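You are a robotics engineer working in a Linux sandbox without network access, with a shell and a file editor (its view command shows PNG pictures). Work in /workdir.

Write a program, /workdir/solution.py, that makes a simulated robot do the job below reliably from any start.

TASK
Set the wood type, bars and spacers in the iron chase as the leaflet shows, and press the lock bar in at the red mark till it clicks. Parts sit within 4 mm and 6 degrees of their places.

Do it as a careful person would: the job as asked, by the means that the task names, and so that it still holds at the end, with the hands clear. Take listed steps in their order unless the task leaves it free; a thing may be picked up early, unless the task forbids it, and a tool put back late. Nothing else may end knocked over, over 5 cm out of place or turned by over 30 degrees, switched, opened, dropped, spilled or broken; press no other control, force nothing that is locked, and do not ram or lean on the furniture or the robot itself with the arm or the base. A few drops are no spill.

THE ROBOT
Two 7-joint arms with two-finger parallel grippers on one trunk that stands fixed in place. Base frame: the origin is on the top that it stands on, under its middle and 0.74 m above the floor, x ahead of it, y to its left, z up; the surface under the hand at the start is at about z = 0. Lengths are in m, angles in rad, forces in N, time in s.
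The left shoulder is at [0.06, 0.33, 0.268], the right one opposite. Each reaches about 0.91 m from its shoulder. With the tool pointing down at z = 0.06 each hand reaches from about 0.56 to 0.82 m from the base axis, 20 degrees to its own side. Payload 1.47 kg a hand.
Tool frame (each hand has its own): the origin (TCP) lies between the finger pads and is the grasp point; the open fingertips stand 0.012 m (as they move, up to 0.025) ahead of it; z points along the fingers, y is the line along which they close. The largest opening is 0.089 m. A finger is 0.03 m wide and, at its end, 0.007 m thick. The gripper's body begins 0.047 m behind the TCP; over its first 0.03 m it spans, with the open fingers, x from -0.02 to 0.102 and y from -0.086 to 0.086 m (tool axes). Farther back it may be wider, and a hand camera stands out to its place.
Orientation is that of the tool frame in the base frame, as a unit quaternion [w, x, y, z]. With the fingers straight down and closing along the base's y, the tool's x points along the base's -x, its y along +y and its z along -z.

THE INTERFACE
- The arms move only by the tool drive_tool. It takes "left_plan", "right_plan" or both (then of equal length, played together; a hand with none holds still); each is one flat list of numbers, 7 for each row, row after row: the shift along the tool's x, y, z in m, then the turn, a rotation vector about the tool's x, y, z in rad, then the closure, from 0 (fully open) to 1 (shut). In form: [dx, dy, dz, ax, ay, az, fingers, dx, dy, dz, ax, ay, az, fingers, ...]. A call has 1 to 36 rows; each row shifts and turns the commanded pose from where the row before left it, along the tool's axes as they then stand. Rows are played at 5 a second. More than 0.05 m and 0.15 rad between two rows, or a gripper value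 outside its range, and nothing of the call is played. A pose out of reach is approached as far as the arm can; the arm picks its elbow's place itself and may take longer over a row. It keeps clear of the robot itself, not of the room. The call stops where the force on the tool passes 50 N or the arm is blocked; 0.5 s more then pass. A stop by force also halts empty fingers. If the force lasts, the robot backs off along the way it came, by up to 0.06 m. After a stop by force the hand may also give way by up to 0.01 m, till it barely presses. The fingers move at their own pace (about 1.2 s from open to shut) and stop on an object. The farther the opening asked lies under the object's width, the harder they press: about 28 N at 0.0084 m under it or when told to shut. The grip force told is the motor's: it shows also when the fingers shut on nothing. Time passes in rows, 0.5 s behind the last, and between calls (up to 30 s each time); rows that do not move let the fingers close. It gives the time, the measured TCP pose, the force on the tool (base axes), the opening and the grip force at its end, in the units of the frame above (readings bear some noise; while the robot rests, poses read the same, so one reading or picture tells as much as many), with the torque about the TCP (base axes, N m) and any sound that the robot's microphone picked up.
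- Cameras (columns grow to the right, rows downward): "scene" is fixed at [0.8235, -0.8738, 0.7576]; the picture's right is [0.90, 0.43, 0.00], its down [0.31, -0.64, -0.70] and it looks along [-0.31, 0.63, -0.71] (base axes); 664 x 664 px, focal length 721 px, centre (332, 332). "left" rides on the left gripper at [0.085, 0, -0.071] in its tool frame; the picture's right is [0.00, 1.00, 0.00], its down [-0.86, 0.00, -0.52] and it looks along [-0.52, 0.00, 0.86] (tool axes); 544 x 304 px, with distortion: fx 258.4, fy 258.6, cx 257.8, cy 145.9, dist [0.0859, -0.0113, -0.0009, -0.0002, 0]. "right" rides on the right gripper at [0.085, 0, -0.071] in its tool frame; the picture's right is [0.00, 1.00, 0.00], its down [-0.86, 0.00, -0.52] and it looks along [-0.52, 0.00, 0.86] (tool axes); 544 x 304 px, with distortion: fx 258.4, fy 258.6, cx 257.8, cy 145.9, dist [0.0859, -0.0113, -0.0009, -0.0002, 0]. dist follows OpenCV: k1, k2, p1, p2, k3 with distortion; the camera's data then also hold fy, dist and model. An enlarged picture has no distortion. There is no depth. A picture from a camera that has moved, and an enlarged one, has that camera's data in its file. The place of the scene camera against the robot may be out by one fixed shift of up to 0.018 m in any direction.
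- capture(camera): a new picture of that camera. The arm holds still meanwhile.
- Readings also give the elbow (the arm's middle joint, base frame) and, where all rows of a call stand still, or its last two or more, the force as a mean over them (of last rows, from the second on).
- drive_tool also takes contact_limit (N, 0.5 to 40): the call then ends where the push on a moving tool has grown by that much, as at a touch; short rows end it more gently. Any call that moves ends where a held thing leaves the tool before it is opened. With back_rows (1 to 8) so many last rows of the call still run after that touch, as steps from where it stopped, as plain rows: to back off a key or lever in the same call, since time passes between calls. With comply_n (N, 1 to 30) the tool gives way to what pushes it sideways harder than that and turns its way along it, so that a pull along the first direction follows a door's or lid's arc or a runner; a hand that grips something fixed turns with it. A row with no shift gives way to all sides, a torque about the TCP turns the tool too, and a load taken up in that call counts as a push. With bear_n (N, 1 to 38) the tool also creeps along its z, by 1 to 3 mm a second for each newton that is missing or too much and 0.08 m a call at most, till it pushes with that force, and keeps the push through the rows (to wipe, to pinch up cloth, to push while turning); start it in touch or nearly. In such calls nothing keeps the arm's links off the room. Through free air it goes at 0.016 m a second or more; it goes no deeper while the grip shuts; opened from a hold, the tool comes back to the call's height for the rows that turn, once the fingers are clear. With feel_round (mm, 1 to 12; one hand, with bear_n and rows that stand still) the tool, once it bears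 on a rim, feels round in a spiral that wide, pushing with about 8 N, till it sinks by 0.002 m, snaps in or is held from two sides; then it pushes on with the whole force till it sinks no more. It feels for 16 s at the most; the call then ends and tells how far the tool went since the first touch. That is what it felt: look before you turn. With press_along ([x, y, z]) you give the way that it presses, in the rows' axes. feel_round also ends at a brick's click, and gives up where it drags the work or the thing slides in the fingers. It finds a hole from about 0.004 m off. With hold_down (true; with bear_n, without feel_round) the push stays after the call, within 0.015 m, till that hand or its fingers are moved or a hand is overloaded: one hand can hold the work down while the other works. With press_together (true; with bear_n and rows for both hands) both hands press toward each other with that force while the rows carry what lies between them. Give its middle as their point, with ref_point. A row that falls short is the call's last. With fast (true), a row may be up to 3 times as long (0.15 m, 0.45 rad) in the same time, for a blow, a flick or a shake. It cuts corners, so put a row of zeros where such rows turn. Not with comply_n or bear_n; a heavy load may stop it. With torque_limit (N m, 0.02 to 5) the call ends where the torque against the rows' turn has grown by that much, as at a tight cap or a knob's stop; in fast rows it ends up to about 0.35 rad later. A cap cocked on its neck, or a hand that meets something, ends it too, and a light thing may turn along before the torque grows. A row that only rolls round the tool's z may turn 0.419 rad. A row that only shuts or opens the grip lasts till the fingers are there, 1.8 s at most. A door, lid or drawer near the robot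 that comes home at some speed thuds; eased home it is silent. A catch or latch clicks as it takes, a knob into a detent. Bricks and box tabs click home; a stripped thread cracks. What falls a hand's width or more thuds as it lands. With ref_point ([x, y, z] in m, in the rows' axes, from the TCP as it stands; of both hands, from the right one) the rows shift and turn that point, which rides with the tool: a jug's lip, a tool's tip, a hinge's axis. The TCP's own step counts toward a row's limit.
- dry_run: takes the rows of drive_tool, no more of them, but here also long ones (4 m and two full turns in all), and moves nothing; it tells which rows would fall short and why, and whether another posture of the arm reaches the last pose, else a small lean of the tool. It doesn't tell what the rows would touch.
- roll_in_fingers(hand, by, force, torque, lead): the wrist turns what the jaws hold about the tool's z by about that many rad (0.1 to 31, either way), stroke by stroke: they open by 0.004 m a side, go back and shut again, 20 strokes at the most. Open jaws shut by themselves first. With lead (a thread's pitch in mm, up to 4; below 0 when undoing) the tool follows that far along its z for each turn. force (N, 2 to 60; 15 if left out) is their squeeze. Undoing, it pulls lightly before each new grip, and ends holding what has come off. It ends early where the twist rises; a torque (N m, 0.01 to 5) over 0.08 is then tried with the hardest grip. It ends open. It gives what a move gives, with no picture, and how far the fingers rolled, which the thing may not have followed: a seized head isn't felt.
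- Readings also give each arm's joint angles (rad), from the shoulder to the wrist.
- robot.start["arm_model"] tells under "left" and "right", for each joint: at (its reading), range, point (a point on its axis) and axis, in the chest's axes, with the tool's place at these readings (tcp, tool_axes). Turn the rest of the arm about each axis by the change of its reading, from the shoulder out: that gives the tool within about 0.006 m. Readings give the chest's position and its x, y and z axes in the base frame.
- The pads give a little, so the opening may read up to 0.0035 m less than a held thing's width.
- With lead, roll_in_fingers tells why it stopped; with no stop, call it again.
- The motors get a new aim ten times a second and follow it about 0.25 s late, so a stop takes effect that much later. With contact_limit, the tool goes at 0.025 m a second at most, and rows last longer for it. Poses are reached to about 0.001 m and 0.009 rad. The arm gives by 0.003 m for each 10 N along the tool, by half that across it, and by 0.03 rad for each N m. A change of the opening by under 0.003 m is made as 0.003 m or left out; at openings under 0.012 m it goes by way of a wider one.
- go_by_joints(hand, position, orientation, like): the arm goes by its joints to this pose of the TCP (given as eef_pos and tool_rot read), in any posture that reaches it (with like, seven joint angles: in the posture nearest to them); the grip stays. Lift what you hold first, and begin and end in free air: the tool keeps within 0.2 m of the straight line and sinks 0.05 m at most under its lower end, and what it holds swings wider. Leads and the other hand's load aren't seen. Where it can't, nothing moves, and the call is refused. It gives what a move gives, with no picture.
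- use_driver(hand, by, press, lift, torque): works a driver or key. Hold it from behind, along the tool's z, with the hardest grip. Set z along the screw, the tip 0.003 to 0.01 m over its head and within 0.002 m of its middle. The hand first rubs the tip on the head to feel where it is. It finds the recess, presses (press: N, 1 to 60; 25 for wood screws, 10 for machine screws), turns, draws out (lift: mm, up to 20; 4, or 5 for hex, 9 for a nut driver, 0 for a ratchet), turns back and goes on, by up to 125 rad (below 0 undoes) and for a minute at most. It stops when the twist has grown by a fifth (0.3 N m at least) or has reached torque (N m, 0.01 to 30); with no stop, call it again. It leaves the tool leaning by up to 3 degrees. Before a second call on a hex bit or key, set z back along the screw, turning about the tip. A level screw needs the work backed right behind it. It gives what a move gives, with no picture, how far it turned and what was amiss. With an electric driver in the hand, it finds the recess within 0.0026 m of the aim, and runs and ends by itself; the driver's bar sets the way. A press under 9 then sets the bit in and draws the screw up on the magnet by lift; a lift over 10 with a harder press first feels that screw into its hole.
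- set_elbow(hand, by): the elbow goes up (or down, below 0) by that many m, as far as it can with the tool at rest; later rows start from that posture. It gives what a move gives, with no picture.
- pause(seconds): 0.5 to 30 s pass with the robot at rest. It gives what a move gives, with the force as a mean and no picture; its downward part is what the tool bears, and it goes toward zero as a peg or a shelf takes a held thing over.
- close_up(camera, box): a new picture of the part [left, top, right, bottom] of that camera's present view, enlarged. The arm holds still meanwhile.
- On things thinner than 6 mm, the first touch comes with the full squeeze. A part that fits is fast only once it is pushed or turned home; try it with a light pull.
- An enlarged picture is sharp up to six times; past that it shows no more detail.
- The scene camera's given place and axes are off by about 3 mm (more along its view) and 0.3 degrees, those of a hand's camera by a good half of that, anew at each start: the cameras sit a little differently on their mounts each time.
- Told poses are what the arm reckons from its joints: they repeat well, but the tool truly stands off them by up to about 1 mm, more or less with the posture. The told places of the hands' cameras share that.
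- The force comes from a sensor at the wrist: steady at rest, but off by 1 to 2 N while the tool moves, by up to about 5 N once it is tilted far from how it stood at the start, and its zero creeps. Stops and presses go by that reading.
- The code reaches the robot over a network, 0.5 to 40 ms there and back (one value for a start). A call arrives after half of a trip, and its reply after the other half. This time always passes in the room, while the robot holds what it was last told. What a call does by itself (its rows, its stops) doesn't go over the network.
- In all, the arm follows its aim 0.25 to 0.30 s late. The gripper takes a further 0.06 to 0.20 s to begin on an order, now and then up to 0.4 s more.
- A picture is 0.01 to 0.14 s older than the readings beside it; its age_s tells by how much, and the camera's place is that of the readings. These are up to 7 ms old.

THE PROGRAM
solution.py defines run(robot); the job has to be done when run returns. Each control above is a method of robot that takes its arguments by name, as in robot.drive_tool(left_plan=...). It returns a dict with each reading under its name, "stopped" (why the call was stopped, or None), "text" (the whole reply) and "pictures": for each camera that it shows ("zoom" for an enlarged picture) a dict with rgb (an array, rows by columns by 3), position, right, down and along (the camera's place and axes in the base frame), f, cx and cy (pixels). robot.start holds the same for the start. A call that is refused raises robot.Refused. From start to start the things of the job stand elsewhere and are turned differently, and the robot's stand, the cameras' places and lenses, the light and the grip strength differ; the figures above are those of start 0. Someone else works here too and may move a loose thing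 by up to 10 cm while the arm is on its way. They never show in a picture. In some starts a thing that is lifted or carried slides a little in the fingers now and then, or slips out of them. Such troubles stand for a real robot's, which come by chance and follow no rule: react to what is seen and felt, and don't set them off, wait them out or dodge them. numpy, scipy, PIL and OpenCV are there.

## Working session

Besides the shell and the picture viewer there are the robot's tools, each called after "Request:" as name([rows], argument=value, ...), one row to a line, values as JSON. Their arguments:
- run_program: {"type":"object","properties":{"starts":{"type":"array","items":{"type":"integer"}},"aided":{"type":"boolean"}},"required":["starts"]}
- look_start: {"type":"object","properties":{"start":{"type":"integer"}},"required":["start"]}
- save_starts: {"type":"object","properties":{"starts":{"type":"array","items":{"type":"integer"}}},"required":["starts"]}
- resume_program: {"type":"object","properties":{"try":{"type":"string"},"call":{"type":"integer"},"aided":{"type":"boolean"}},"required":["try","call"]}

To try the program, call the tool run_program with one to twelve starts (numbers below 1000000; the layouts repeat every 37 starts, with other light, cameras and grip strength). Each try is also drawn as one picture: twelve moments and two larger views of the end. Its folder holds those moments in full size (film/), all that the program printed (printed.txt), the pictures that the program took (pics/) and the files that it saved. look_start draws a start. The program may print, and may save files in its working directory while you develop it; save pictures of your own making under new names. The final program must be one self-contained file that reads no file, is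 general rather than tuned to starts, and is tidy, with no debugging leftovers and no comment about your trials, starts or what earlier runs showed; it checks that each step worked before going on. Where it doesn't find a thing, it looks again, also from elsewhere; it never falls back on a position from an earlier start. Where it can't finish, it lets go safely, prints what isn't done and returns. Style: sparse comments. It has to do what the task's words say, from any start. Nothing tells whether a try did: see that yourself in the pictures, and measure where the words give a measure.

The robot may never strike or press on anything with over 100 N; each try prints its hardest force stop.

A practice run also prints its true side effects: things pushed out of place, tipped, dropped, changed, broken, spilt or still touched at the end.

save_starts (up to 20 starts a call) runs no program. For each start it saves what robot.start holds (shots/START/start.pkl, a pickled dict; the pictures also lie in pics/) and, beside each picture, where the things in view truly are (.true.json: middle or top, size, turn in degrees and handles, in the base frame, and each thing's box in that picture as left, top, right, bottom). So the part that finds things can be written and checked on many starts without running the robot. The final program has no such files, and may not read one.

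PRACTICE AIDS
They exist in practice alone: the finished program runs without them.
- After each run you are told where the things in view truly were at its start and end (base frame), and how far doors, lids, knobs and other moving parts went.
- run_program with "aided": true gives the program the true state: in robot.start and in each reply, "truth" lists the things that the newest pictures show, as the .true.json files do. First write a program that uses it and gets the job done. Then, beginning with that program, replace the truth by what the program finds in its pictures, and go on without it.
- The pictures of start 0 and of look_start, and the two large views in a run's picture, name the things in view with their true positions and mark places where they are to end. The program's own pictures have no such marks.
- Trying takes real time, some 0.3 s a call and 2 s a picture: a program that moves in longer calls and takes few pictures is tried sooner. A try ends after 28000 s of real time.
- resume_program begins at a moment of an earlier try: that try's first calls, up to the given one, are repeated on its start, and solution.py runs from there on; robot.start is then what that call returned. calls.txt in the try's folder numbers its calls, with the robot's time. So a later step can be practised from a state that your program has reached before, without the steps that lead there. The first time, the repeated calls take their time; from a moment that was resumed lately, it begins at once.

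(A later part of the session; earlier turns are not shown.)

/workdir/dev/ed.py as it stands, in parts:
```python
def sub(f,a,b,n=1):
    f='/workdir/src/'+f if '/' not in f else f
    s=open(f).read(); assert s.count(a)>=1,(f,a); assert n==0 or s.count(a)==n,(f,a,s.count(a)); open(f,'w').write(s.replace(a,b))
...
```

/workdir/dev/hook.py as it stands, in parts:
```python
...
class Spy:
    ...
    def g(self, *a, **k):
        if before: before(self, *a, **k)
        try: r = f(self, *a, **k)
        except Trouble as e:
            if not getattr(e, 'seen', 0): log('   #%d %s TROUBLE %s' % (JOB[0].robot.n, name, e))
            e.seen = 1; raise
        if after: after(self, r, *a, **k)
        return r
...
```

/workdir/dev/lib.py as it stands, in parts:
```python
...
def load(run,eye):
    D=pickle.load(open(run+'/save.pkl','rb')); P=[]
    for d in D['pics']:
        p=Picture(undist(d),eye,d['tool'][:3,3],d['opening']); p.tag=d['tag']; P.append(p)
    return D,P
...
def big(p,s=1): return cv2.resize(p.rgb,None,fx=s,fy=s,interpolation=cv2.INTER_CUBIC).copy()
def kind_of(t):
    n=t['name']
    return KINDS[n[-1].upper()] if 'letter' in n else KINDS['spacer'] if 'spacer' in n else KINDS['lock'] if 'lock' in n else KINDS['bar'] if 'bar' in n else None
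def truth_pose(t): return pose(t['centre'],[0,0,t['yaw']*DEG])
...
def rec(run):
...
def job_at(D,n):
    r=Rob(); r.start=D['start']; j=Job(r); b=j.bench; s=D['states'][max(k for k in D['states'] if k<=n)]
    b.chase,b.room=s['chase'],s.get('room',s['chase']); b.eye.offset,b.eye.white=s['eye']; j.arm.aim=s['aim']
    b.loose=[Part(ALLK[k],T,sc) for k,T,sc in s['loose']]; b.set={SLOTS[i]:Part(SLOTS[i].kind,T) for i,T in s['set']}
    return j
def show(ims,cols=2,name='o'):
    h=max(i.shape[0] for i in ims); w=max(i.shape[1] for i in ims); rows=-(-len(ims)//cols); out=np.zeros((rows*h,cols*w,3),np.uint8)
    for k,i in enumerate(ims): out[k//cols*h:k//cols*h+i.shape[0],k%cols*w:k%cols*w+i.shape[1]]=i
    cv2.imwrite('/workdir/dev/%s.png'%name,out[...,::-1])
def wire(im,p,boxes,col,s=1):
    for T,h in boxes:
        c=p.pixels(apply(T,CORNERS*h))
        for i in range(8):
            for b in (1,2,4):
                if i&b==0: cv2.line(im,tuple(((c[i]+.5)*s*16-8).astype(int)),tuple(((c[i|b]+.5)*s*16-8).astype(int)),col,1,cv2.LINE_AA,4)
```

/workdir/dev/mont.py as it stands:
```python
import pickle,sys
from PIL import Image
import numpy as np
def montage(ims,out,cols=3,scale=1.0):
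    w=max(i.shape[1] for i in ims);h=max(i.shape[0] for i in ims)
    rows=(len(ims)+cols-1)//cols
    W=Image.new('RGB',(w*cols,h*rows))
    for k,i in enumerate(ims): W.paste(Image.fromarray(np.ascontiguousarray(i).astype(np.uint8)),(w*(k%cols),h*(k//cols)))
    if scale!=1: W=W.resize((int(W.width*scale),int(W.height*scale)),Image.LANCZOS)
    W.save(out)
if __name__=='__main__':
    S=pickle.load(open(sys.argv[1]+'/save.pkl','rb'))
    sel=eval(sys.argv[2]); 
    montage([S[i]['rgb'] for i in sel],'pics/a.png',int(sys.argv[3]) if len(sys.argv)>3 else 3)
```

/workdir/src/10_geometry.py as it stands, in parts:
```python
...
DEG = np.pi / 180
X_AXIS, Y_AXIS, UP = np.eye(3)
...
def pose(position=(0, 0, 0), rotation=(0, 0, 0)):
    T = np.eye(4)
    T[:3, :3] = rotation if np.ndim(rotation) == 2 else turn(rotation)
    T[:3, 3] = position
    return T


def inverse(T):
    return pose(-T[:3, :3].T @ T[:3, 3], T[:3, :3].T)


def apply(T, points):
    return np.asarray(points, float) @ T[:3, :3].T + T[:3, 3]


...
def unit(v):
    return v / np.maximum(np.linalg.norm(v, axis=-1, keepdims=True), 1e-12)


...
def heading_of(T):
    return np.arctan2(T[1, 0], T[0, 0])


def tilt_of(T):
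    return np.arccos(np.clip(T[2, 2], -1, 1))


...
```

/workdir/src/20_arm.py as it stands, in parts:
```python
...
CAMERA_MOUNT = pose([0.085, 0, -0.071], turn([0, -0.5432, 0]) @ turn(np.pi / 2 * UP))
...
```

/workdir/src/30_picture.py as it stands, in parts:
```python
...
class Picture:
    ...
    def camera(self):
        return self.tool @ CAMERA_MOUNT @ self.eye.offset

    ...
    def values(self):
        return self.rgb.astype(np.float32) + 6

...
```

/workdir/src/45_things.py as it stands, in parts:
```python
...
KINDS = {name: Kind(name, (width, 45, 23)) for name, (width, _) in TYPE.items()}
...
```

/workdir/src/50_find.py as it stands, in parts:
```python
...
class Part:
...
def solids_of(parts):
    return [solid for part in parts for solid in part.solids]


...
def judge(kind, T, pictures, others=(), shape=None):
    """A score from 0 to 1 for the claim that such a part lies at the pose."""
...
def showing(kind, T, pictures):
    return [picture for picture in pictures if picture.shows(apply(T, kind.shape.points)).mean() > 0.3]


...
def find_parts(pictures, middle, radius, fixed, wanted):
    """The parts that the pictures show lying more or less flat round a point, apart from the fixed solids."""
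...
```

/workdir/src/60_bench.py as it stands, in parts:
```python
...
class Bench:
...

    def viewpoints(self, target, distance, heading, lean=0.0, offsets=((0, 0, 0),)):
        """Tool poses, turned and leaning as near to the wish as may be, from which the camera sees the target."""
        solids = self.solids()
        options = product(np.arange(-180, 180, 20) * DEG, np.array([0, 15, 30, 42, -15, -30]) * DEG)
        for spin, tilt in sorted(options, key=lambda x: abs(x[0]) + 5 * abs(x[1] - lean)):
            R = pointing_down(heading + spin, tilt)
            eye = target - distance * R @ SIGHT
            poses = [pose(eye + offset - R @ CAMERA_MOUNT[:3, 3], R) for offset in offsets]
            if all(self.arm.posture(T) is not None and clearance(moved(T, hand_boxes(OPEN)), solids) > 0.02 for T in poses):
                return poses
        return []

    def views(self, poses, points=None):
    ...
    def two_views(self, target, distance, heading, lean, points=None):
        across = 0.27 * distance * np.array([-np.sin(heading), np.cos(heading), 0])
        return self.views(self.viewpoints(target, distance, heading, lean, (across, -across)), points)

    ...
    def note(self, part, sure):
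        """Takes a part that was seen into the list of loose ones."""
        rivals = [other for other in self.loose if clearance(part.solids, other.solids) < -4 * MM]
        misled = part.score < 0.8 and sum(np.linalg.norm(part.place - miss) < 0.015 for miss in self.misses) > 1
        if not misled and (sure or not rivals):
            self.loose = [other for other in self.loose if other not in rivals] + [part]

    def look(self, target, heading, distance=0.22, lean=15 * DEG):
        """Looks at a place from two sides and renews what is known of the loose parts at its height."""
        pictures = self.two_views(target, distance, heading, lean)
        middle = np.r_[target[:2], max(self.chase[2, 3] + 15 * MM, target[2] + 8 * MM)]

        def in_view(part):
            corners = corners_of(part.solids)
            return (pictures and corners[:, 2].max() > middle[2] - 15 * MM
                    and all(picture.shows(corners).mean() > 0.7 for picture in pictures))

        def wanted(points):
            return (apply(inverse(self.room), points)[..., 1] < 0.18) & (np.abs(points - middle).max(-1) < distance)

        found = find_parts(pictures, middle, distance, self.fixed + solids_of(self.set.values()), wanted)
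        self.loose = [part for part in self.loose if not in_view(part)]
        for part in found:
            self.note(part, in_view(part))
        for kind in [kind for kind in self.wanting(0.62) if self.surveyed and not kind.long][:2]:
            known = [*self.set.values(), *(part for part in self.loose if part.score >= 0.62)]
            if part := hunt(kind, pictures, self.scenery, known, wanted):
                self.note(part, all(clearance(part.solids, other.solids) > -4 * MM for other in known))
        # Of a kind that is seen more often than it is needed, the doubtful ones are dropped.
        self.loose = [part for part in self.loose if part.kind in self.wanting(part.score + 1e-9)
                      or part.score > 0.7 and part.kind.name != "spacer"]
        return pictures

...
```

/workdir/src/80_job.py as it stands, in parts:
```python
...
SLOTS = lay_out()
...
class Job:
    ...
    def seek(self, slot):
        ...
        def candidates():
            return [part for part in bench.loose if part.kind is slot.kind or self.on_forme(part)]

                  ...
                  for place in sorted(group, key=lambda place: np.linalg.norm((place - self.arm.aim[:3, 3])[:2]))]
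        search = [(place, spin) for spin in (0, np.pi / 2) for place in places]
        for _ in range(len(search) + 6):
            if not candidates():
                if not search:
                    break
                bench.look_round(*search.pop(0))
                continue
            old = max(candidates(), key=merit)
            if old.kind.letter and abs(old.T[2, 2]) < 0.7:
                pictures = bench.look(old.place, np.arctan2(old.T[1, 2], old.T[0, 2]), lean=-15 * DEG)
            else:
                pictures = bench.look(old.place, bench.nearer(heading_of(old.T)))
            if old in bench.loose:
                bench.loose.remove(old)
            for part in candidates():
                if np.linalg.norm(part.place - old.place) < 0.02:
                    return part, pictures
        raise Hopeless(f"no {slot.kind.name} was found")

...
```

```bash
cd /workdir; sed -n '58,92p;160,215p' runs/020_start18/log.txt | grep -v ' round ' | cut -c1-230
```

```text
#200 t=379 SLOT 3 E(-368,110,7 t0 0.73) loose 13 TRUE-EST [-0.4 -0.2  0.3] yaw -0 tilt 0
   #206 picked E open 63 width 45.0 read 44.8 lean 0 TRUE-EST [-0.6  0.1  0.3] yaw -0 tilt 0
   #208 held [0. 0. 0.] [0. 0. 0.] 0.97 TRUE-EST [-0.3  0.2  0.5] yaw -0 tilt 0
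   #213 released [ -0.4 -10.6   0.1] [ 0.1 -0.2 -0.1]
   #219 pushed 3 back [-0.4  1.3] opening 0
   #223 inspect 4/4 E(-1.0,1.1,0.2|0.92) TRUE-EST [ 0.  -0.8  0.2] yaw -0 tilt 0 
      #226 go_by    [-0.4, -0.8, 0.1]
#229 t=428 SLOT 4 P(-135,45,7 t0 0.82) loose 12 TRUE-EST [-0.3 -0.6  0.3] yaw -0 tilt 0
   #235 picked P open 63 width 45.0 read 44.8 lean 0 TRUE-EST [-0.3 -0.7  0.3] yaw -0 tilt 0
   #237 held [0. 0. 0.] [0. 0. 0.] 0.84 TRUE-EST [ 0.9 -0.3 -0.1] yaw 0 tilt 0
   #242 released [ -0.7 -11.3   0.1] [-0.2 -0.1 -0.1]
   #248 pushed 4 back [-0.7  1.2] opening 0
   #252 inspect 5/5 P(0.5,0.4,0.1|0.94) TRUE-EST [ 0.1 -0.5  0.2] yaw -0 tilt 0 
#256 t=468 SLOT 5 O(-228,31,7 t0 0.84) loose 11 TRUE-EST [-0.6 -0.8  0.3] yaw 0 tilt 0
   #262 picked O open 63 width 45.0 read 44.8 lean 0 TRUE-EST [-0.2 -0.4  0.3] yaw 0 tilt 0
   CHAOS drop O row 9 at [46.1 28.  64.6]
   #264 lower TROUBLE the hand was stopped on its way
   #269 hunt O 8.2s O(-34,28,35 t0 0.69) TRUE-EST [ 0.5 -0.1  0.2] yaw 0 tilt 0
   #273 inspect 5/5 P(0.5,0.4,0.0|0.92) TRUE-EST [ 0.1 -0.5  0.2] yaw -0 tilt 0 
#273 recovered
#277 t=505 SLOT 5 O(-34,29,35 t0 0.78) loose 12 TRUE-EST [ 0.4 -0.8  0.2] yaw 0 tilt 0
   #283 picked O open 54 width 45.0 read 44.8 lean 0 TRUE-EST [ 0.8 -0.4  0.2] yaw 0 tilt 0
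   #285 held [0. 0. 0.] [0. 0. 0.] 0.65 TRUE-EST [-0.3 -0.4  0.5] yaw 0 tilt 0
   #290 released [ -1.  -11.3  -0.1] [ 0.   0.  -0.1]
   #296 pushed 5 back [-1.   0.9] opening 0
   #300 inspect 6/6 O(-1.0,0.9,-0.0|1.00) TRUE-EST [ 0.5 -0.1  0.2] yaw -0 tilt 0 
#308 t=552 SLOT 6 spacer(236,21,6 t90 0.73) loose 10 TRUE-EST [-0.1 -2.7 -1.7] yaw -18 tilt 0
   #314 picked spacer open 63 width 45.0 read 44.8 lean 30 TRUE-EST [ 1.4 -1.  -1.7] yaw -19 tilt 0
      #316 drive cont=3.0 row 11 touch  [0.0, -1.0, 1.2]
   #318 released [ -50.1 -185.    -2.5] [ -0.2  -0.1 134.8]
   #318 staged [ -50.  -185.    -5.5] [  0.   0. 135.]
   #322 hunt spacer 3.8s spacer(-52,-182,-5 t0 0.66) TRUE-EST [-0.5 -1.4  2.3] yaw -0 tilt 90
#322 t=583 SLOT 6 spacer(-52,-182,-5 t0 0.66) loose 10 TRUE-EST [-0.5 -1.4  2.3] yaw -0 tilt 90
   #328 picked spacer open 63 width 45.0 read 44.8 lean 0 TRUE-EST [-1.3  0.9  2.3] yaw -0 tilt 90
   #602 inspect 11/11 O(-0.3,0.4,-0.1|0.83) TRUE-EST [-0.5 -0.4  0.2] yaw 0 tilt 0 
#606 t=1033 SLOT 9 I(-25,-160,-2 t0 0.68) loose 5 TRUE-EST [-0.8 -0.2  0.3] yaw -0 tilt 0
   #612 picked I open 63 width 45.0 read 44.8 lean 0 TRUE-EST [-1.2 -0.2  0.3] yaw 0 tilt 0
   #614 held [0. 0. 0.] [0. 0. 0.] 0.82 TRUE-EST [ 0.8 -0.4 -0.2] yaw -0 tilt 0
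   #619 released [ -0.6 -10.7   0.3] [ 0.  -0.1 -0.2]
   #625 pushed 9 back [-0.6  1. ] opening 0
   #629 inspect 12/12 ba(0.3,1.5,-0.0|0.60) I(0.2,0.1,-0.2|0.97) TRUE-EST [-0.2 -0.5  0.2] yaw 0 tilt 0 
#633 t=1075 SLOT 10 D(-6,-167,-2 t0 0.87) loose 4 TRUE-EST [-0.8 -0.8  0.3] yaw -0 tilt 0
   #639 pushed 11 right [3.2 0.9] opening 0
   #643 inspect 12/12 ba(0.3,1.5,-0.0|0.62) U(3.0,1.2,0.2|0.96) T(2.6,0.7,0.2|0.95) I(0.1,0.1,-0.2|0.97) TRUE-EST [-0.2 -0.4  0.2] yaw 0 tilt 0 
#647 t=1099 SLOT 10 D(-6,-167,-2 t0 0.85) loose 4 TRUE-EST [-0.6 -0.5  0.3] yaw -0 tilt 0
   #653 picked D open 63 width 45.0 read 44.8 lean 0 TRUE-EST [-0.7 -0.4  0.3] yaw -0 tilt 0
   #655 held [0. 0. 0.] [0. 0. 0.] 0.67 TRUE-EST [-0.  -0.6 -0.3] yaw 0 tilt 0
   #659 released [ 2.2 -0.4 12.7] [-0.1 -0.  -0.1]
   #663 inspect 13/13 ba(0.3,1.5,-0.0|0.51) U(3.1,1.4,0.0|0.96) T(2.8,0.9,0.1|0.96) D(2.3,0.1,0.7|0.95) TRUE-EST [-0.6 -0.7  0.2] yaw 0 tilt 0 
   #663 nopush 10 left [2.3 0.1] opening 89
   #663 nopush 11 left [3.1 1.4] opening 89
   #670 pushed 12 left [-1.2  0.9] opening 0
      #672 go_by    [-0.6, -0.8, 0.8]
   #675 inspect 13/13 ba(0.3,1.5,-0.0|0.56) D(-0.4,0.0,0.1|0.98) TRUE-EST [0.1 0.2 0.2] yaw -0 tilt 0 
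#679 t=1148 SLOT 13 S(-203,104,7 t0 0.87) loose 3 TRUE-EST [ 0.1 -0.   0.3] yaw -0 tilt 0
   #685 picked S open 63 width 45.0 read 44.8 lean 0 TRUE-EST [0.1 0.2 0.3] yaw 0 tilt 0
   #687 held [0. 0. 0.] [0. 0. 0.] 0.92 TRUE-EST [-1.4 -0.4 -0.3] yaw 0 tilt 0
   #693 released [ -1.7 -11.5   1.1] [-0.1 -0.  -0.1]
   #699 pushed 13 back [-1.7  0.8] opening 0
   #703 inspect 14/14 ba(0.3,1.5,-0.0|0.50) S(-1.8,0.6,-0.2|0.92) TRUE-EST [-0.5 -0.2  0.2] yaw 0 tilt 0 
      #773 go_by    [-0.4, -0.2, 0.7]
#784 t=1326 SLOT 14 bar(-2,74,33 t24 0.64) loose 2 TRUE-EST [  1.7  -2.2 -24.1] yaw 0 tilt 0
   #786 pick TROUBLE the bar is no longer where it was
   #794 inspect 14/14 ba(0.3,1.5,-0.0|0.52) S(-1.9,0.5,-0.3|0.91) TRUE-EST [-0.3 -0.1  0.2] yaw 0 tilt 0 
#794 recovered
#806 t=1364 SLOT 14 bar(-2,75,33 t29 0.63) loose 2 TRUE-EST [  1.8  -3.  -24.4] yaw -0 tilt 0
   #808 pick TROUBLE the bar is no longer where it was
   #816 inspect 14/14 ba(0.3,1.5,-0.0|0.47) S(-1.9,0.4,-0.4|0.91) TRUE-EST [-0.3 -0.1  0.2] yaw 0 tilt 0 
#816 recovered
      #818 go_by    [-0.5, -0.2, 0.7]
```

```bash
cd /workdir; sed -n '1,16p;92,112p;215,240p' runs/020_start18/log.txt | cut -c1-330; grep ' round ' runs/020_start18/log.txt | sed -n '8,40p' | cut -c1-140; cd dev; python3 k5.py 020_start18 300 310
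```

```text
      #21 drive cont=3.0 row 8 touch  [0.1, -0.4, 0.3]
#22 floor True
#22 chase [ 520.2 -385.4   14.2] -44.96 eye [-0.8 -0.4 -0.1] [-0.3 -0.1 -0. ]
#26 round [320.  15.   0.] 8 
#30 round [170.  15.   0.] 8 
#34 round [-170.   15.    0.] 14 
      #36 go_by    [-0.3, -0.1, -0.1]
#39 round [-320.   15.    0.] 16 
#39 survey 16 bar(230,-37,4 t0 0.85) N(309,19,7 t0 0.75) O(296,108,7 t0 0.76) lock(230,-88,6 t0 0.77) D(216,115,7 t0 0.76) T(160,31,7 t0 0.79) spacer(236,19,4 t0 0.82) spacer(160,108,4 t0 0.78) bar(-229,-119,4 t0 0.78) bar(-230,-37,4 t0 0.76) P(-135,46,7 t0 0.74) S(-204,105,7 t0 0.79) O(-228,31,7 t0 0.80) U(-348,16,7 t0 0.76) E(
CHAOS {1, 3, 6, 9} {12: 9}
      #41 go_by    [-0.1, 0.0, 0.4]
#44 t=87 SLOT 0 bar(230,-37,4 t0 0.87) loose 15 TRUE-EST [-0.7 -0.4  0.3] yaw 0 tilt 0
   #50 picked bar open 25 width 16.0 read 15.9 lean 0 TRUE-EST [-0.2 -0.1  0.3] yaw -0 tilt 0
   #52 held [0. 0. 0.] [0. 0. 0.] 0.81 TRUE-EST [-0.2 -0.  -0.9] yaw -0 tilt 0
   #59 released [  0.1 -11.1   0.6] [-0.1 -0.   0. ]
   #65 pushed 0 back [0.1 0.7] opening 60
   #328 picked spacer open 63 width 45.0 read 44.8 lean 0 TRUE-EST [-1.3  0.9  2.3] yaw -0 tilt 90
   #330 held [0. 0. 0.] [0. 0. 0.] 0.83 TRUE-EST [ 1.2 -0.8  1.9] yaw 60 tilt 90
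   #336 released [ -2.3 -10.5   2.4] [-0.1  0.1 -0.1]
   #342 pushed 6 back [-2.3  0.8] opening 0
      #344 go_by    [-0.2, -0.7, 0.3]
   #347 inspect 7/7 sp(-1.1,1.4,-0.2|0.70) TRUE-EST [ 0.  -0.3  2.2] yaw -11 tilt 90 
#351 t=634 SLOT 7 bar(-230,-37,4 t0 0.82) loose 9 TRUE-EST [ 0.1 -0.4  0.3] yaw 0 tilt 0
   #357 picked bar open 34 width 16.0 read 15.9 lean 0 TRUE-EST [-0.4 -0.3  0.3] yaw -0 tilt 0
   CHAOS drop bar row 18 at [-52.2 -11.   63. ]
   #359 lower TROUBLE the hand was stopped on its way
#364 round [-52.3 -11.    0.1] 8 U(-348,16,7 t0 0.76) T(160,30,7 t0 0.87) bar(-228,-119,4 t0 0.82) lock(230,-88,6 t0 0.79) O(296,109,7 t0 0.81) D(216,115,7 t0 0.73) S(-203,105,7 t0 0.82) I(-285,75,7 t0 0.89)
      #366 go_by    [-0.3, -0.4, 0.5]
   #369 inspect 7/7 sp(-0.1,0.9,-0.1|0.74) TRUE-EST [-0.6 -0.1  2.2] yaw -12 tilt 90 
#369 recovered
#377 round [-0.2 -0.1  0.1] 7 U(-348,16,7 t0 0.76) T(160,30,7 t0 0.87) lock(230,-88,6 t0 0.79) O(296,109,7 t0 0.81) D(216,115,7 t0 0.73) S(-203,105,7 t0 0.82) I(-285,75,7 t0 0.89)
#381 round [-0.2 -0.1 30.1] 9 U(-348,16,7 t0 0.76) T(160,30,7 t0 0.87) lock(230,-88,6 t0 0.79) O(296,109,7 t0 0.81) D(216,115,7 t0 0.73) S(-203,105,7 t0 0.82) I(-285,75,7 t0 0.89) bar(-2,73,26 t0 0.59) bar(-79,-18,23 t8 0.72)
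#385 t=686 SLOT 7 bar(-79,-19,23 t9 0.78) loose 9 TRUE-EST [-0.1 -0.3 -0.4] yaw -0 tilt 9
   #391 picked bar open 34 width 16.0 read 15.9 lean 9 TRUE-EST [ 0.  -0.3 -0.6] yaw -0 tilt 9
   #393 held [0. 0. 0.] [0. 0. 0.] 0.90 TRUE-EST [-0.7  0.1 -0.3] yaw 0 tilt 1
   #400 released [  0.4 -16.8   0.7] [-0.1 -0.   0.1]
   #406 pushed 7 back [0.4 1. ] opening 60
#825 round [-0.2 -0.1 30.1] 1 lock(230,-88,6 t0 0.65)
#829 round [-170.   15.    0.] 2 lock(230,-88,6 t0 0.65) bar(-228,-119,3 t0 0.80)
#837 round [170.  15.   0.] 1 lock(230,-88,6 t0 0.78)
#841 round [-320.   15.    0.] 2 lock(230,-88,6 t0 0.78) bar(-228,-119,3 t0 0.79)
#849 round [320.  15.   0.] 1 lock(230,-88,6 t0 0.78)
#853 round [-100. -200.    0.] 2 lock(230,-88,6 t0 0.78) bar(-229,-119,3 t0 0.74)
#861 round [ 100. -200.    0.] 1 lock(230,-88,6 t0 0.78)
#865 round [-270. -130.    0.] 2 lock(230,-88,6 t0 0.78) bar(-228,-119,3 t0 0.74)
#869 t=1468 SLOT 14 bar(-228,-119,3 t0 0.79) loose 2 TRUE-EST [-0.5 -0.6  0.3] yaw 0 tilt 0
   #875 picked bar open 42 width 16.0 read 15.9 lean 0 TRUE-EST [-0.5 -0.5  0.3] yaw 0 tilt 0
      #877 drive cont=3.0 row 13 touch  [0.0, -0.3, 0.9]
   #879 released [ 151.  -244.1   -6. ] [ -0.1   0.2 179.8]
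   #879 staged [ 150.  -245.    -5.5] [  0.   0. 180.]
#883 t=1493 SLOT 14 bar(151,-244,-5 t0 0.82) loose 2 TRUE-EST [-0.3 -0.5  0.3] yaw 0 tilt 0
   #889 picked bar open 34 width 16.0 read 15.9 lean 0 TRUE-EST [ 0.1 -0.5  0.3] yaw 0 tilt 0
   #891 held [0. 0. 0.] [0. 0. 0.] 0.85 TRUE-EST [-0.2 -0.2  0.1] yaw -0 tilt 0
   #898 released [ -0.4 -11.    4.4] [-0.1  0.1 -0.1]
   #904 pushed 14 back [-0.4  1.4] opening 33
   #908 inspect 15/15 ba(0.3,1.5,-0.0|0.52) ba(-0.0,2.0,0.0|0.94) TRUE-EST [-0.3  0.2  0.1] yaw -0 tilt 0 
#912 t=1534 SLOT 15 lock(230,-89,6 t0 0.72) loose 1 TRUE-EST [-0.6  0.2 -0.2] yaw -0 tilt 0
   #918 picked lock open 38 width 12.0 read 12.0 lean 0 TRUE-EST [-0.5  0.  -0.2] yaw -0 tilt 0
   #920 held [0. 0. 0.] [0. 0. 0.] 0.76 TRUE-EST [-0.8 -0.2 -0.3] yaw -0 tilt 0
   #929 released [0.3 0.4 2.4] [-0.1 -0.1 -0.1]
   #933 inspect 16/16 ba(-0.4,0.7,0.0|0.92) sp(-1.2,0.9,0.3|0.94) N(-0.6,0.9,0.0|0.92) E(-0.8,0.9,0.1|0.93) P(-0.1,0.7,0.1|0.95) O(-0.0,1.0,-0.3|0.92) sp(-0.1,0.7,-0.1|0.79) ba(0.3,1.5,-0.0|0.43) U(-1.4,1.6,-0.1|0.97) T(-1.7,1.4,-0.0|0.97) O(-0.4,1.6,-0.2|0.97) I(-0.8,1.7,-0.1|0.99) D(-1.1,1.7,0.1|0.97) S(-1.7,1.7,-0.5|0.92) ba(
      #936 drive cont=4.0 row 19 touch  [0.1, -0.3, 1.4]
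      #937 drive bear=10   [-3.2, 0.6, 8.4]
#364 round [-52.3 -11.    0.1] 8 U(-348,16,7 t0 0.76) T(160,30,7 t0 0.87) bar(-228,-119,4 t0 0.82) lock(230,-88,6 t0 0.79) O(296,109,7 t0 0.
#377 round [-0.2 -0.1  0.1] 7 U(-348,16,7 t0 0.76) T(160,30,7 t0 0.87) lock(230,-88,6 t0 0.79) O(296,109,7 t0 0.81) D(216,115,7 t0 0.73) S(-
#381 round [-0.2 -0.1 30.1] 9 U(-348,16,7 t0 0.76) T(160,30,7 t0 0.87) lock(230,-88,6 t0 0.79) O(296,109,7 t0 0.81) D(216,115,7 t0 0.73) S(-
#711 round [-0.  -0.1 30.1] 2 lock(230,-88,6 t0 0.79) bar(0,73,26 t0 0.61)
#719 round [-0.  -0.1  0.1] 1 lock(230,-88,6 t0 0.79)
#723 round [170.  15.   0.] 1 lock(230,-88,6 t0 0.79)
#727 round [-170.   15.    0.] 2 lock(230,-88,6 t0 0.79) bar(-229,-119,4 t0 0.74)
#735 round [320.  15.   0.] 1 lock(230,-88,6 t0 0.79)
#739 round [-320.   15.    0.] 2 lock(230,-88,6 t0 0.79) bar(-228,-119,3 t0 0.74)
#747 round [ 100. -200.    0.] 1 lock(230,-88,6 t0 0.65)
#751 round [-100. -200.    0.] 1 lock(230,-88,6 t0 0.65)
#755 round [ 300. -170.    0.] 1 lock(230,-88,6 t0 0.65)
#759 round [430.  -0.   0.] 1 lock(230,-88,6 t0 0.65)
#763 round [-300.  170.    0.] 1 lock(230,-88,6 t0 0.65)
#767 round [-270. -130.    0.] 2 lock(230,-88,6 t0 0.65) bar(-228,-119,3 t0 0.75)
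#776 round [-450.   30.    0.] 1 lock(230,-88,6 t0 0.65)
#780 round [-0.  -0.1 30.1] 2 lock(230,-88,6 t0 0.65) bar(0,63,32 t0 0.52)
#790 round [-2.4 93.1  0.1] 1 lock(230,-88,6 t0 0.65)
#798 round [-0.1 -0.1  0.1] 1 lock(230,-88,6 t0 0.65)
#802 round [-0.1 -0.1 30.1] 2 lock(230,-88,6 t0 0.65) bar(-2,73,29 t3 0.78)
#812 round [-2.5 98.1  0.1] 1 lock(230,-88,6 t0 0.65)
#821 round [-0.2 -0.1  0.1] 1 lock(230,-88,6 t0 0.65)
#825 round [-0.2 -0.1 30.1] 1 lock(230,-88,6 t0 0.65)
#829 round [-170.   15.    0.] 2 lock(230,-88,6 t0 0.65) bar(-228,-119,3 t0 0.80)
#837 round [170.  15.   0.] 1 lock(230,-88,6 t0 0.78)
#841 round [-320.   15.    0.] 2 lock(230,-88,6 t0 0.78) bar(-228,-119,3 t0 0.79)
#849 round [320.  15.   0.] 1 lock(230,-88,6 t0 0.78)
#853 round [-100. -200.    0.] 2 lock(230,-88,6 t0 0.78) bar(-229,-119,3 t0 0.74)
#861 round [ 100. -200.    0.] 1 lock(230,-88,6 t0 0.78)
#865 round [-270. -130.    0.] 2 lock(230,-88,6 t0 0.78) bar(-228,-119,3 t0 0.74)
look 304 [-5. 73. 30.]
   odd [] wanting []
look 308 [236.  19.   4.]
   odd ['lock[230 -88   6] t0 0.79 err 1 t0', 'D[216 115   7] t0 0.73 err 1 t0', 'spacer[236  21   6] t90 0.73 err 3 t0'] wanting []
```

```bash
cd /workdir/dev; cat > m2.py <<'E'
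# trace find_parts for one look: m2.py RUN N kind
from lib import *
import lib
run,n,name=sys.argv[1],int(sys.argv[2]),sys.argv[3]
R,P,S,D=rec(run); j=job_at(D,n); b=j.bench; b.surveyed=True
L=min(D['looks'],key=lambda L:abs(L['n']-n)); pics=[P[i] for i in sorted(P) if i<=L['n']][-L['count']:]
b.chase=L['chase']; b.set={SLOTS[i]:Part(SLOTS[i].kind,T) for i,T in L['set']}; b.two_views=lambda *x:pics
def txt(p): return None if p is None else '%s%s t%.0f yaw %.0f %.2f'%(p.kind.name,np.round(apply(inverse(b.room),p.place)*1e3,1),tilt_of(p.T)/DEG,heading_of(inverse(b.room)@p.T)/DEG,p.score)
G=[]
for f in ('grow','resting','laid_flat'):
    def mk(f,g):
        def w(*a):
            r=g(*a); k=a[0] if f=='grow' else a[0].kind
            if k.name==name: print(f,txt(r)); G.append(r)
            return r
        return w
    setattr(lib,f,mk(f,getattr(lib,f)))
print('look',L['n'],apply(inverse(b.room),L['target'])*1e3,len(pics))
for t in pics[-1].truth or []:
    if kind_of(t) is KINDS[name]:
        T=truth_pose(t); print('TRUE',txt(Part(KINDS[name],T,judge(KINDS[name],T,showing(KINDS[name],T,pics),b.fixed))),t['tilt'])
b.look(L['target'],0,L['distance'])
ims=[]
for p in pics:
    im=big(p,1)
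    for q in b.loose:
        if q.kind.name==name: wire(im,p,q.solids,(0,255,0))
    ims.append(im)
show(ims,2)
E
python3 m2.py 020_start18 308 spacer; cp o.png o1.png; python3 m2.py 020_start18 731 bar
```

```text
look 308 [235.68  18.7    3.5 ] 2
TRUE spacer[-64.   41.1   8.8] t0 yaw -0 0.00 0
TRUE spacer[235.8  18.3   3.8] t0 yaw -21 0.68 0
grow spacer[235.7  19.2   4.3] t3 yaw 159 0.76
grow spacer[236.   20.8   6.3] t92 yaw 56 0.86
laid_flat spacer[235.9  21.    5.5] t90 yaw -3 0.73
resting spacer[235.9  21.    5.5] t90 yaw -3 0.73
grow spacer[130.7 -66.8  -3.3] t13 yaw 80 0.51
grow spacer[136.5 -64.8   1.6] t100 yaw -84 0.58
resting None
grow spacer[139.9 -66.4  19. ] t12 yaw 75 0.44
grow spacer[138.4 -66.6  17.4] t82 yaw 111 0.46
laid_flat None
resting None
look 731 [-228.67 -119.44    3.5 ] 2
TRUE bar[-0.4 11.4  8.8] t0 yaw 180 0.00 0
TRUE bar[-0.4 72.2  8.8] t0 yaw -0 0.11 0
TRUE bar[-228.9 -119.3    3.8] t0 yaw -146 0.75 0
grow bar[-228.2 -119.     3.5] t0 yaw -146 0.80
laid_flat bar[-228.3 -119.1    3.5] t0 yaw -146 0.77
resting bar[-228.3 -119.1    3.5] t0 yaw -146 0.77
```

View /workdir/dev/o1.png

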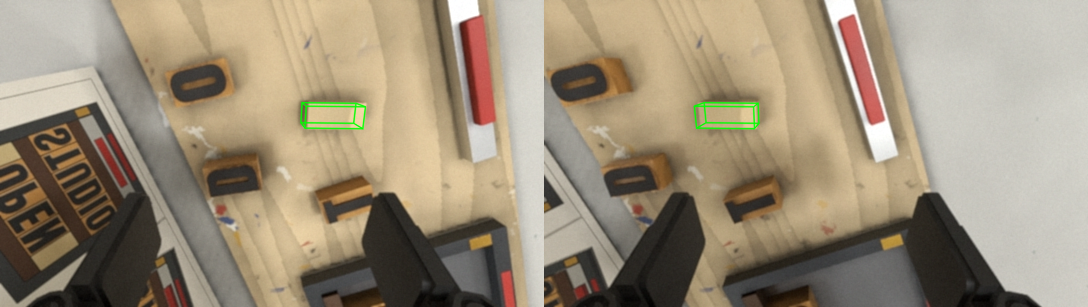

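View /workdir/dev/o.png

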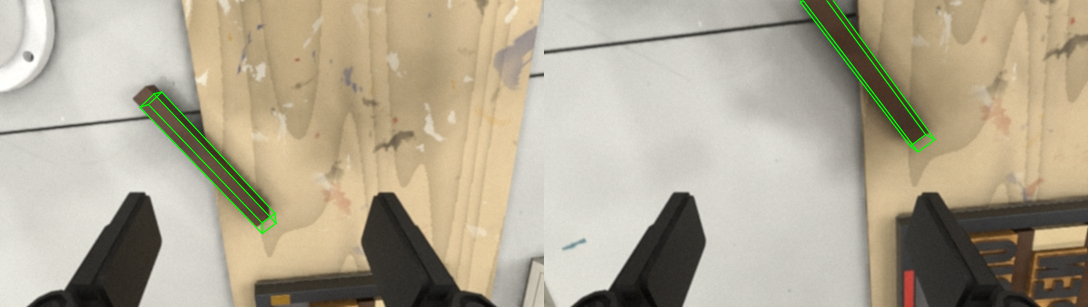

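```bash
cd /workdir; grep -v ' round ' runs/020_start14/log.txt | grep -nE 'CHAOS|TROUBLE|STRAY|hunt|staged|nopush|Trace|SLOT' | cut -c1-200 | tail -60; grep -h 'picked bar' runs/01[5-9]*/log.txt runs/02*/log.txt | sed 's/.*read //; s/ lean.*//' | sort | uniq -c
```

```text
6:CHAOS {16, 17, 6, 14} {11: 3}
8:#44 t=87 SLOT 0 bar(230,-37,4 t0 0.75) loose 16 TRUE-EST [-0.2  0.   0.7] yaw 0 tilt 0
15:#74 t=139 SLOT 1 spacer(117,129,4 t0 0.84) loose 15 TRUE-EST [0.7 0.3 0.7] yaw -0 tilt 0
21:#101 t=181 SLOT 2 N(338,18,7 t0 0.83) loose 14 TRUE-EST [ 0.1 -0.7  0.7] yaw 0 tilt 0
25:   #111 staged [ 250.  -185.    -2.5] [ 0.  0. 45.]
26:#115 t=207 SLOT 2 N(250,-185,-2 t0 0.81) loose 14 TRUE-EST [ 0.4 -0.3  0.7] yaw 0 tilt 0
32:#142 t=246 SLOT 3 E(-314,102,7 t0 0.78) loose 13 TRUE-EST [1.2 0.5 0.7] yaw 0 tilt 0
38:#170 t=289 SLOT 4 P(-177,28,7 t0 0.82) loose 12 TRUE-EST [ 0.4 -0.5  0.7] yaw -0 tilt 0
44:#197 t=327 SLOT 5 O(-250,15,7 t0 0.78) loose 11 TRUE-EST [0.6 0.4 0.7] yaw -0 tilt 0
50:#224 t=366 SLOT 6 spacer(234,40,4 t0 0.88) loose 10 TRUE-EST [ 0.3 -1.1  0.7] yaw -0 tilt 0
52:   CHAOS drop spacer row 17 at [101.   29.7  65.3]
53:   #232 lower TROUBLE the hand was stopped on its way
56:#245 t=400 SLOT 6 spacer(118,37,4 t0 0.85) loose 10 TRUE-EST [ 0.5 -0.5  0.7] yaw 1 tilt 0
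60:   #255 staged [ 150.  -245.    -5.5] [  0.   0. 180.]
61:#259 t=430 SLOT 6 spacer(150,-245,-5 t0 0.87) loose 10 TRUE-EST [ 0.1 -0.3  0.7] yaw 1 tilt 0
67:#288 t=477 SLOT 7 bar(-230,-37,4 t0 0.88) loose 9 TRUE-EST [0.4 0.1 0.7] yaw 0 tilt 0
75:#319 t=534 SLOT 8 O(362,127,7 t0 0.81) loose 8 TRUE-EST [ 0.3 -0.7  0.7] yaw -0 tilt 0
79:   #329 staged [  50.  -245.    -2.5] [  0.   0. 180.]
80:#333 t=567 SLOT 8 O(50,-245,-2 t0 0.83) loose 8 TRUE-EST [ 0.6 -0.1  0.7] yaw -0 tilt 0
90:#371 t=622 SLOT 9 I(-296,31,7 t0 0.87) loose 7 TRUE-EST [-0.2  0.3  0.7] yaw -0 tilt 0
97:#398 t=662 SLOT 10 D(228,108,7 t0 0.73) loose 6 TRUE-EST [ 0.4 -0.7  0.7] yaw -0 tilt 0
105:   CHAOS took out 3 E with 11 set, to [ -59. -160.  -12.]
106:#435 t=723 SLOT 11 U(-352,-39,7 t0 0.86) loose 5 TRUE-EST [0.6 0.2 0.7] yaw -0 tilt 0
109:   #443 lower TROUBLE the hand was stopped on its way
111:#452 t=757 SLOT 11 U(-185,-39,7 t0 0.78) loose 5 TRUE-EST [0.6 0.3 0.7] yaw 0 tilt 0
116:   #475 inspect 10/12 ba(-0.4,0.6,-0.2|0.90) sp(-0.9,0.3,0.0|0.96) P(-0.9,-0.1,-0.1|0.95) O(-0.9,0.5,-0.6|0.91) sp(-1.1,0.5,-0.1|0.99) ba(0.1,0.4,0.4|0.76) O(-0.5,0.8,-0.2|0.96) I(-0.5,0.5,0.0|0.9
117:#483 t=802 SLOT 2 N(-83,-156,-2 t0 0.81) loose 6 TRUE-EST [ 0.3 -0.1  0.7] yaw -0 tilt 0
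120:#497 t=822 SLOT 2 N(-83,-156,-2 t0 0.79) loose 6 TRUE-EST [ 0.3 -0.1  0.7] yaw -0 tilt 0
122:   CHAOS drop N row 18 at [-45.6 -20.5  67.4]
123:   #505 lower TROUBLE the hand was stopped on its way
125:   #507 put_down TROUBLE the hand was stopped on its way
127:   #512 hunt N 7.3s N(24,-178,-2 t180 0.85) 
130:   #520 hunt N 5.8s N(25,-178,-2 t180 0.81) 
131:#520 t=869 SLOT 2 N(25,-178,-2 t180 0.81) loose 6 
135:   #530 staged [ 150.  -245.    -0.5] [ 69.3  69.3 -69.3]
136:   #534 hunt N 5.0s N(154,-245,-1 t90 0.86) TRUE-EST [-0.1 -0.   0.7] yaw -10 tilt 90
137:   #534 hunt T 2.7s T(161,19,7 t0 0.58) TRUE-EST [ 0.3 -3.2  0.7] yaw -1 tilt 0
138:#534 t=905 SLOT 2 N(154,-245,-1 t90 0.86) loose 6 TRUE-EST [-0.1 -0.   0.7] yaw -10 tilt 90
142:   #545 staged [  50.  -245.    -2.5] [  0.   0. -45.]
143:#549 t=944 SLOT 2 N(50,-246,-2 t0 0.73) loose 6 TRUE-EST [0.  0.  0.7] yaw -0 tilt 0
145:   #559 inspect 9/10 ba(0.4,0.8,-0.0|0.89) sp(-0.8,1.0,0.0|0.83) P(-0.6,-3.9,0.1|0.92) O(0.0,0.9,-0.1|0.96) sp(-0.3,0.9,-0.2|0.97) ba(0.5,1.2,0.3|0.44) O(3.3,-2.2,-1.2|0.90) D(3.1,-3.2,0.1|0.94) U
146:#563 t=964 SLOT 2 N(50,-246,-2 t0 0.75) loose 7 TRUE-EST [-0.1  0.2  0.7] yaw 0 tilt 0
149:   #570 lower TROUBLE the hand was stopped on its way
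150:   #575 hunt T 4.4s T(162,18,6 t0 0.81) TRUE-EST [-0.1 -1.6  0.7] yaw -0 tilt 0
153:#583 t=999 SLOT 2 N(37,-187,-2 t0 0.73) loose 7 TRUE-EST [ 0.1 -0.3  0.7] yaw 0 tilt 0
156:#597 t=1019 SLOT 2 N(37,-187,-2 t0 0.73) loose 7 TRUE-EST [ 0.1 -0.3  0.7] yaw 0 tilt 0
158:   CHAOS drop N row 8 at [ -4.6 -57.1  64.5]
159:   #605 lower TROUBLE the hand was stopped on its way
160:   #610 hunt N 6.4s N(-17,-158,-0 t105 0.59) TRUE-EST [ 0.9  1.2 -1.6] yaw -8 tilt 180
164:   #619 hunt N 6.3s N(-17,-156,-2 t180 0.54) TRUE-EST [ 0.3 -0.4  0.7] yaw -0 tilt 180
165:#619 t=1060 SLOT 2 N(-17,-156,-2 t180 0.54) loose 7 TRUE-EST [ 0.3 -0.4  0.7] yaw -0 tilt 180
169:   #629 staged [  50.  -245.     8.5] [  41.8 -100.8 -100.8]
170:   #633 hunt N 5.0s N(49,-245,9 t90 0.76) TRUE-EST [ 0.7 -0.4  0.7] yaw -0 tilt 90
171:#633 t=1099 SLOT 2 N(49,-245,9 t90 0.76) loose 7 TRUE-EST [ 0.7 -0.4  0.7] yaw -0 tilt 90
175:   #643 staged [ 150.  -245.    -2.5] [ -0.  -0. -90.]
      4 15.8
     18 15.9
     33 16.0
     30 16.1
      1 16.8
      1 17.3
```

```bash
cd /workdir; grep -v ' round ' runs/020_start14/log.txt | sed -n '106,126p;143,150p' | cut -c1-420; grep -n 'picked bar.*read 1[67].[3-9]' runs/01[5-9]*/log.txt runs/02*/log.txt | cut -c1-200; grep -c 'slipped\|was stopped on its way' runs/01[0-6]*/log.txt | grep -v ':0'; python3 - <<'E'
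import pickle
D=pickle.load(open('/workdir/runs/020_start14/rec.pkl','rb'))
for n in (443,570):
    print(n,D['rec'][n-1][2]['text'][:500])
E
```

```text
#435 t=723 SLOT 11 U(-352,-39,7 t0 0.86) loose 5 TRUE-EST [0.6 0.2 0.7] yaw -0 tilt 0
   #442 picked U open 63 width 45.0 read 44.9 lean 0 TRUE-EST [ 0.3 -0.3  0.7] yaw -0 tilt 0
      #443 drive  row 20 (right hand): the held thing left the tool  [0.2, -0.1, 0.8]
   #443 lower TROUBLE the hand was stopped on its way
#448 recovered
#452 t=757 SLOT 11 U(-185,-39,7 t0 0.78) loose 5 TRUE-EST [0.6 0.3 0.7] yaw 0 tilt 0
   #458 picked U open 63 width 45.0 read 44.9 lean 0 TRUE-EST [0.2 0.6 0.7] yaw 0 tilt 0
   #460 held [0. 0. 0.] [0. 0. 0.] 0.61 TRUE-EST [0.5 0.2 0.9] yaw -0 tilt 0
   #465 released [  0.1 -11.2  -0.2] [ 0.1 -0.1 -0.2]
   #471 pushed 11 back [0.1 1.1] opening 0
   #475 inspect 10/12 ba(-0.4,0.6,-0.2|0.90) sp(-0.9,0.3,0.0|0.96) P(-0.9,-0.1,-0.1|0.95) O(-0.9,0.5,-0.6|0.91) sp(-1.1,0.5,-0.1|0.99) ba(0.1,0.4,0.4|0.76) O(-0.5,0.8,-0.2|0.96) I(-0.5,0.5,0.0|0.99) D(0.1,0.6,0.4|0.98) U(0.5,0.2,0.1|0.98) TRUE-EST [0.5 0.7 0.6] yaw -0 tilt 0 STRAY N(-41,40,12 t0 0.36) E(-12,40,12 t0 0.48)
#483 t=802 SLOT 2 N(-83,-156,-2 t0 0.81) loose 6 TRUE-EST [ 0.3 -0.1  0.7] yaw -0 tilt 0
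   #489 pushed 4 front [-0.9 -3.1] opening 0
   #493 inspect 10/10 P(-0.7,-2.7,-1.0|0.93) O(-0.5,-2.5,-0.1|0.92) ba(0.1,0.4,0.4|0.59) U(0.1,-1.8,-1.3|0.97) TRUE-EST [ 0.7 -0.1  0.6] yaw 0 tilt 0 
#497 t=822 SLOT 2 N(-83,-156,-2 t0 0.79) loose 6 TRUE-EST [ 0.3 -0.1  0.7] yaw -0 tilt 0
   #503 picked N open 63 width 45.0 read 44.9 lean 0 TRUE-EST [ 0.8 -0.5  0.7] yaw -0 tilt 0
   CHAOS drop N row 18 at [-45.6 -20.5  67.4]
   #505 lower TROUBLE the hand was stopped on its way
      #507 drive  row 9 (right hand): the held thing left the tool  [0.7, 0.2, 1.0]
   #507 put_down TROUBLE the hand was stopped on its way
      #509 go_by    [0.5, 0.2, 0.7]
#549 t=944 SLOT 2 N(50,-246,-2 t0 0.73) loose 6 TRUE-EST [0.  0.  0.7] yaw -0 tilt 0
   #555 pushed 4 front [-1.  -3.3] opening 0
   #559 inspect 9/10 ba(0.4,0.8,-0.0|0.89) sp(-0.8,1.0,0.0|0.83) P(-0.6,-3.9,0.1|0.92) O(0.0,0.9,-0.1|0.96) sp(-0.3,0.9,-0.2|0.97) ba(0.5,1.2,0.3|0.44) O(3.3,-2.2,-1.2|0.90) D(3.1,-3.2,0.1|0.94) U(3.1,-3.8,0.3|0.97) TRUE-EST [0.6 0.2 0.5] yaw -0 tilt 0 STRAY I(-36,-18,12 t0 0.80)
#563 t=964 SLOT 2 N(50,-246,-2 t0 0.75) loose 7 TRUE-EST [-0.1  0.2  0.7] yaw 0 tilt 0
   #569 picked N open 63 width 45.0 read 44.9 lean 0 TRUE-EST [-0.4  0.5  0.7] yaw 0 tilt 0
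      #570 drive  row 9 (right hand): the held thing left the tool  [0.3, -0.3, 0.6]
   #570 lower TROUBLE the hand was stopped on its way
   #575 hunt T 4.4s T(162,18,6 t0 0.81) TRUE-EST [-0.1 -1.6  0.7] yaw -0 tilt 0
runs/020_start15/log.txt:163:   #545 picked bar open 42 width 16.0 read 17.3 lean 15 TRUE-EST [-0.6  0.5 -0.7] yaw 0 tilt 90
runs/020_start15/log.txt:241:   #854 picked bar open 34 width 16.0 read 16.8 lean 0 TRUE-EST [-0.7  0.6 -1.2] yaw -1 tilt 90
runs/015_start0/log.txt:1
443 clock: 743.0
left_eef_pos: [0.3293, 0.3601, 0.4197]
left_tool_rot: [-0.001, 0.0, 1.0, 0.0]
left_contact_force: [0.5, -0.4, -0.5]
left_torque: [0.06, 0.06, 0.0]
left_grip_width: 0.0888
left_finger_force: 0.1
left_joint angles: [0.557, -0.71, -0.37, 2.032, -0.244, 1.78, -2.923]
left_elbow: [-0.061, 0.4271, 0.5219]
right_eef_pos: [0.3875, -0.2344, 0.078]
right_tool_rot: [-0.002, 0.875, 0.484, 0.001]
right_contact_force: [0.2, -0.1, 0.8]
right_torque: [0.01, 0.01, 0.01]
right_grip_width: 0.0329
righ
570 clock: 975.0
left_eef_pos: [0.3293, 0.3601, 0.4197]
left_tool_rot: [-0.001, 0.0, 1.0, 0.0]
left_contact_force: [0.1, -0.4, -0.5]
left_torque: [0.09, 0.03, 0.01]
left_grip_width: 0.0888
left_finger_force: 0.0
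left_joint angles: [0.559, -0.71, -0.372, 2.032, -0.244, 1.78, -2.923]
left_elbow: [-0.0599, 0.4281, 0.522]
right_eef_pos: [0.425, -0.4386, 0.078]
right_tool_rot: [0.002, 0.922, 0.388, -0.003]
right_contact_force: [0.3, -0.3, 0.6]
right_torque: [0.05, 0.06, 0.03]
right_grip_width: 0.0329
rig
```

```bash
cd /workdir/dev; cp -r ../src src_v4; cat ed.py; cat > x1.py <<'E'
from ed import *
sub('60_bench','''def viewpoints(self, target, distance, heading, lean=0.0, offsets=((0, 0, 0),)):''','''def viewpoints(self, target, distance, heading, lean=0.0, sides=(0,)):''')
sub('60_bench','''poses = [pose(eye + offset - R @ CAMERA_MOUNT[:3, 3], R) for offset in offsets]''','''poses = [pose(eye + R @ (side * distance * Y_AXIS - CAMERA_MOUNT[:3, 3]), R) for side in sides]''')
sub('60_bench','''        across = 0.27 * distance * np.array([-np.sin(heading), np.cos(heading), 0])
        return self.views(self.viewpoints(target, distance, heading, lean, (across, -across)), points)''','''        return self.views(self.viewpoints(target, distance, heading, lean, (0.27, -0.27)), points)''')
sub('60_bench','''        found = find_parts(pictures, middle, distance, self.fixed + solids_of(self.set.values()), wanted)
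        self.loose = [part for part in self.loose if not in_view(part)]
        for part in found:
            self.note(part, in_view(part))
''','''        def echo(part):
            """A set bar may seem to be another one, nearer to the camera."""
            ray = unit(part.place - pictures[0].origin)
            return part.kind.long and any(other.kind is part.kind and np.linalg.norm(np.cross(other.place - part.place, ray)) < 0.012
                                          for other in self.set.values())

        self.loose = [part for part in self.loose if not in_view(part)]
        for part in find_parts(pictures, middle, distance, self.fixed + solids_of(self.set.values()), wanted):
            if not echo(part):
                self.note(part, in_view(part))
''')
sub('80_job','''            old = max(candidates(), key=merit)
''','''            old = max(candidates(), key=merit)
            bench.loose.remove(old)
''')
sub('80_job','''            if old in bench.loose:
                bench.loose.remove(old)
''','')
E
python3 x1.py; grep -n "def sub" -A8 ed.py | head -0; python3 - <<'E'
import pickle,glob
D=pickle.load(open('/workdir/runs/020_start14/rec.pkl','rb'))
for n in (443,):
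    print(n,D['rec'][n-1][2]['text'][500:1500])
    for t in D['rec'][n+3][2].get('truth') or []: print(t['name'],t['centre'],t.get('tilt'))
E
```

```text
def sub(f,a,b,n=1):
    f='/workdir/src/'+f if '/' not in f else f
    s=open(f).read(); assert s.count(a)>=1,(f,a); assert n==0 or s.count(a)==n,(f,a,s.count(a)); open(f,'w').write(s.replace(a,b))
def between(f,a,b,new):
    f='/workdir/src/'+f if '/' not in f else f
    s=open(f).read(); i=s.index(a); j=s.index(b,i) if b else len(s); open(f,'w').write(s[:i]+new+s[j:])
443 t_finger_force: 0.0
right_joint angles: [0.421, -0.147, -0.143, 2.695, -0.031, 0.592, -0.703]
right_elbow: [0.071, -0.333, 0.5651]
right joints allow a turn about the tool's z of: [3.84, -2.443]
chest position: [0.0, -0.0, 0.2678]
chest axes: [[1.0, 0.0, 0.0], [0.0, 1.0, 0.0], [0.0, 0.0, 1.0]]
stopped in row 20 (right hand): the held thing left the tool; the commanded pose is now the measured one
furniture bar [0.527, -0.307, 0.023] 0
blank spacer [0.504, -0.24, 0.023] 0
poster letter o [0.462, -0.286, 0.026] 0
poster letter p [0.557, -0.293, 0.026] 0
poster letter e [0.366, -0.387, 0.012] 0
poster letter n [0.351, -0.366, 0.012] 0
blank spacer [0.593, -0.329, 0.023] 0
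furniture bar [0.571, -0.264, 0.023] 0
poster letter s [0.49, -0.135, 0.021] 0
poster letter t [0.645, -0.417, 0.021] 0
poster letter u [0.361, -0.211, 0.021] 0
poster letter d [0.492, -0.316, 0.026] 0
poster letter i [0.477, -0.3, 0.026] 0
poster letter o [0.576, -0.312, 0.026] 0
furniture bar [0.295, -0.214, 0.018] 0
lock bar [0.581, -0.518, 0.02] 0Traceback (most recent call last):
  File "/workdir/dev/x1.py", line 2, in <module>
    sub('60_bench','''def viewpoints(self, target, distance, heading, lean=0.0, offsets=((0, 0, 0),)):''','''def viewpoints(self, target, distance, heading, lean=0.0, sides=(0,)):''')
    ~~~^^^^^^^^^^^^^^^^^^^^^^^^^^^^^^^^^^^^^^^^^^^^^^^^^^^^^^^^^^^^^^^^^^^^^^^^^^^^^^^^^^^^^^^^^^^^^^^^^^^^^^^^^^^^^^^^^^^^^^^^^^^^^^^^^^^^^^^^^^^^^^^^^^^^^^^^^^^^^^^^^^^^^^^^^^^^^^^^
  File "/workdir/dev/ed.py", line 3, in sub
    s=open(f).read(); assert s.count(a)>=1,(f,a); assert n==0 or s.count(a)==n,(f,a,s.count(a)); open(f,'w').write(s.replace(a,b))
      ~~~~^^^
FileNotFoundError: [Errno 2] No such file or directory: '/workdir/src/60_bench'
```

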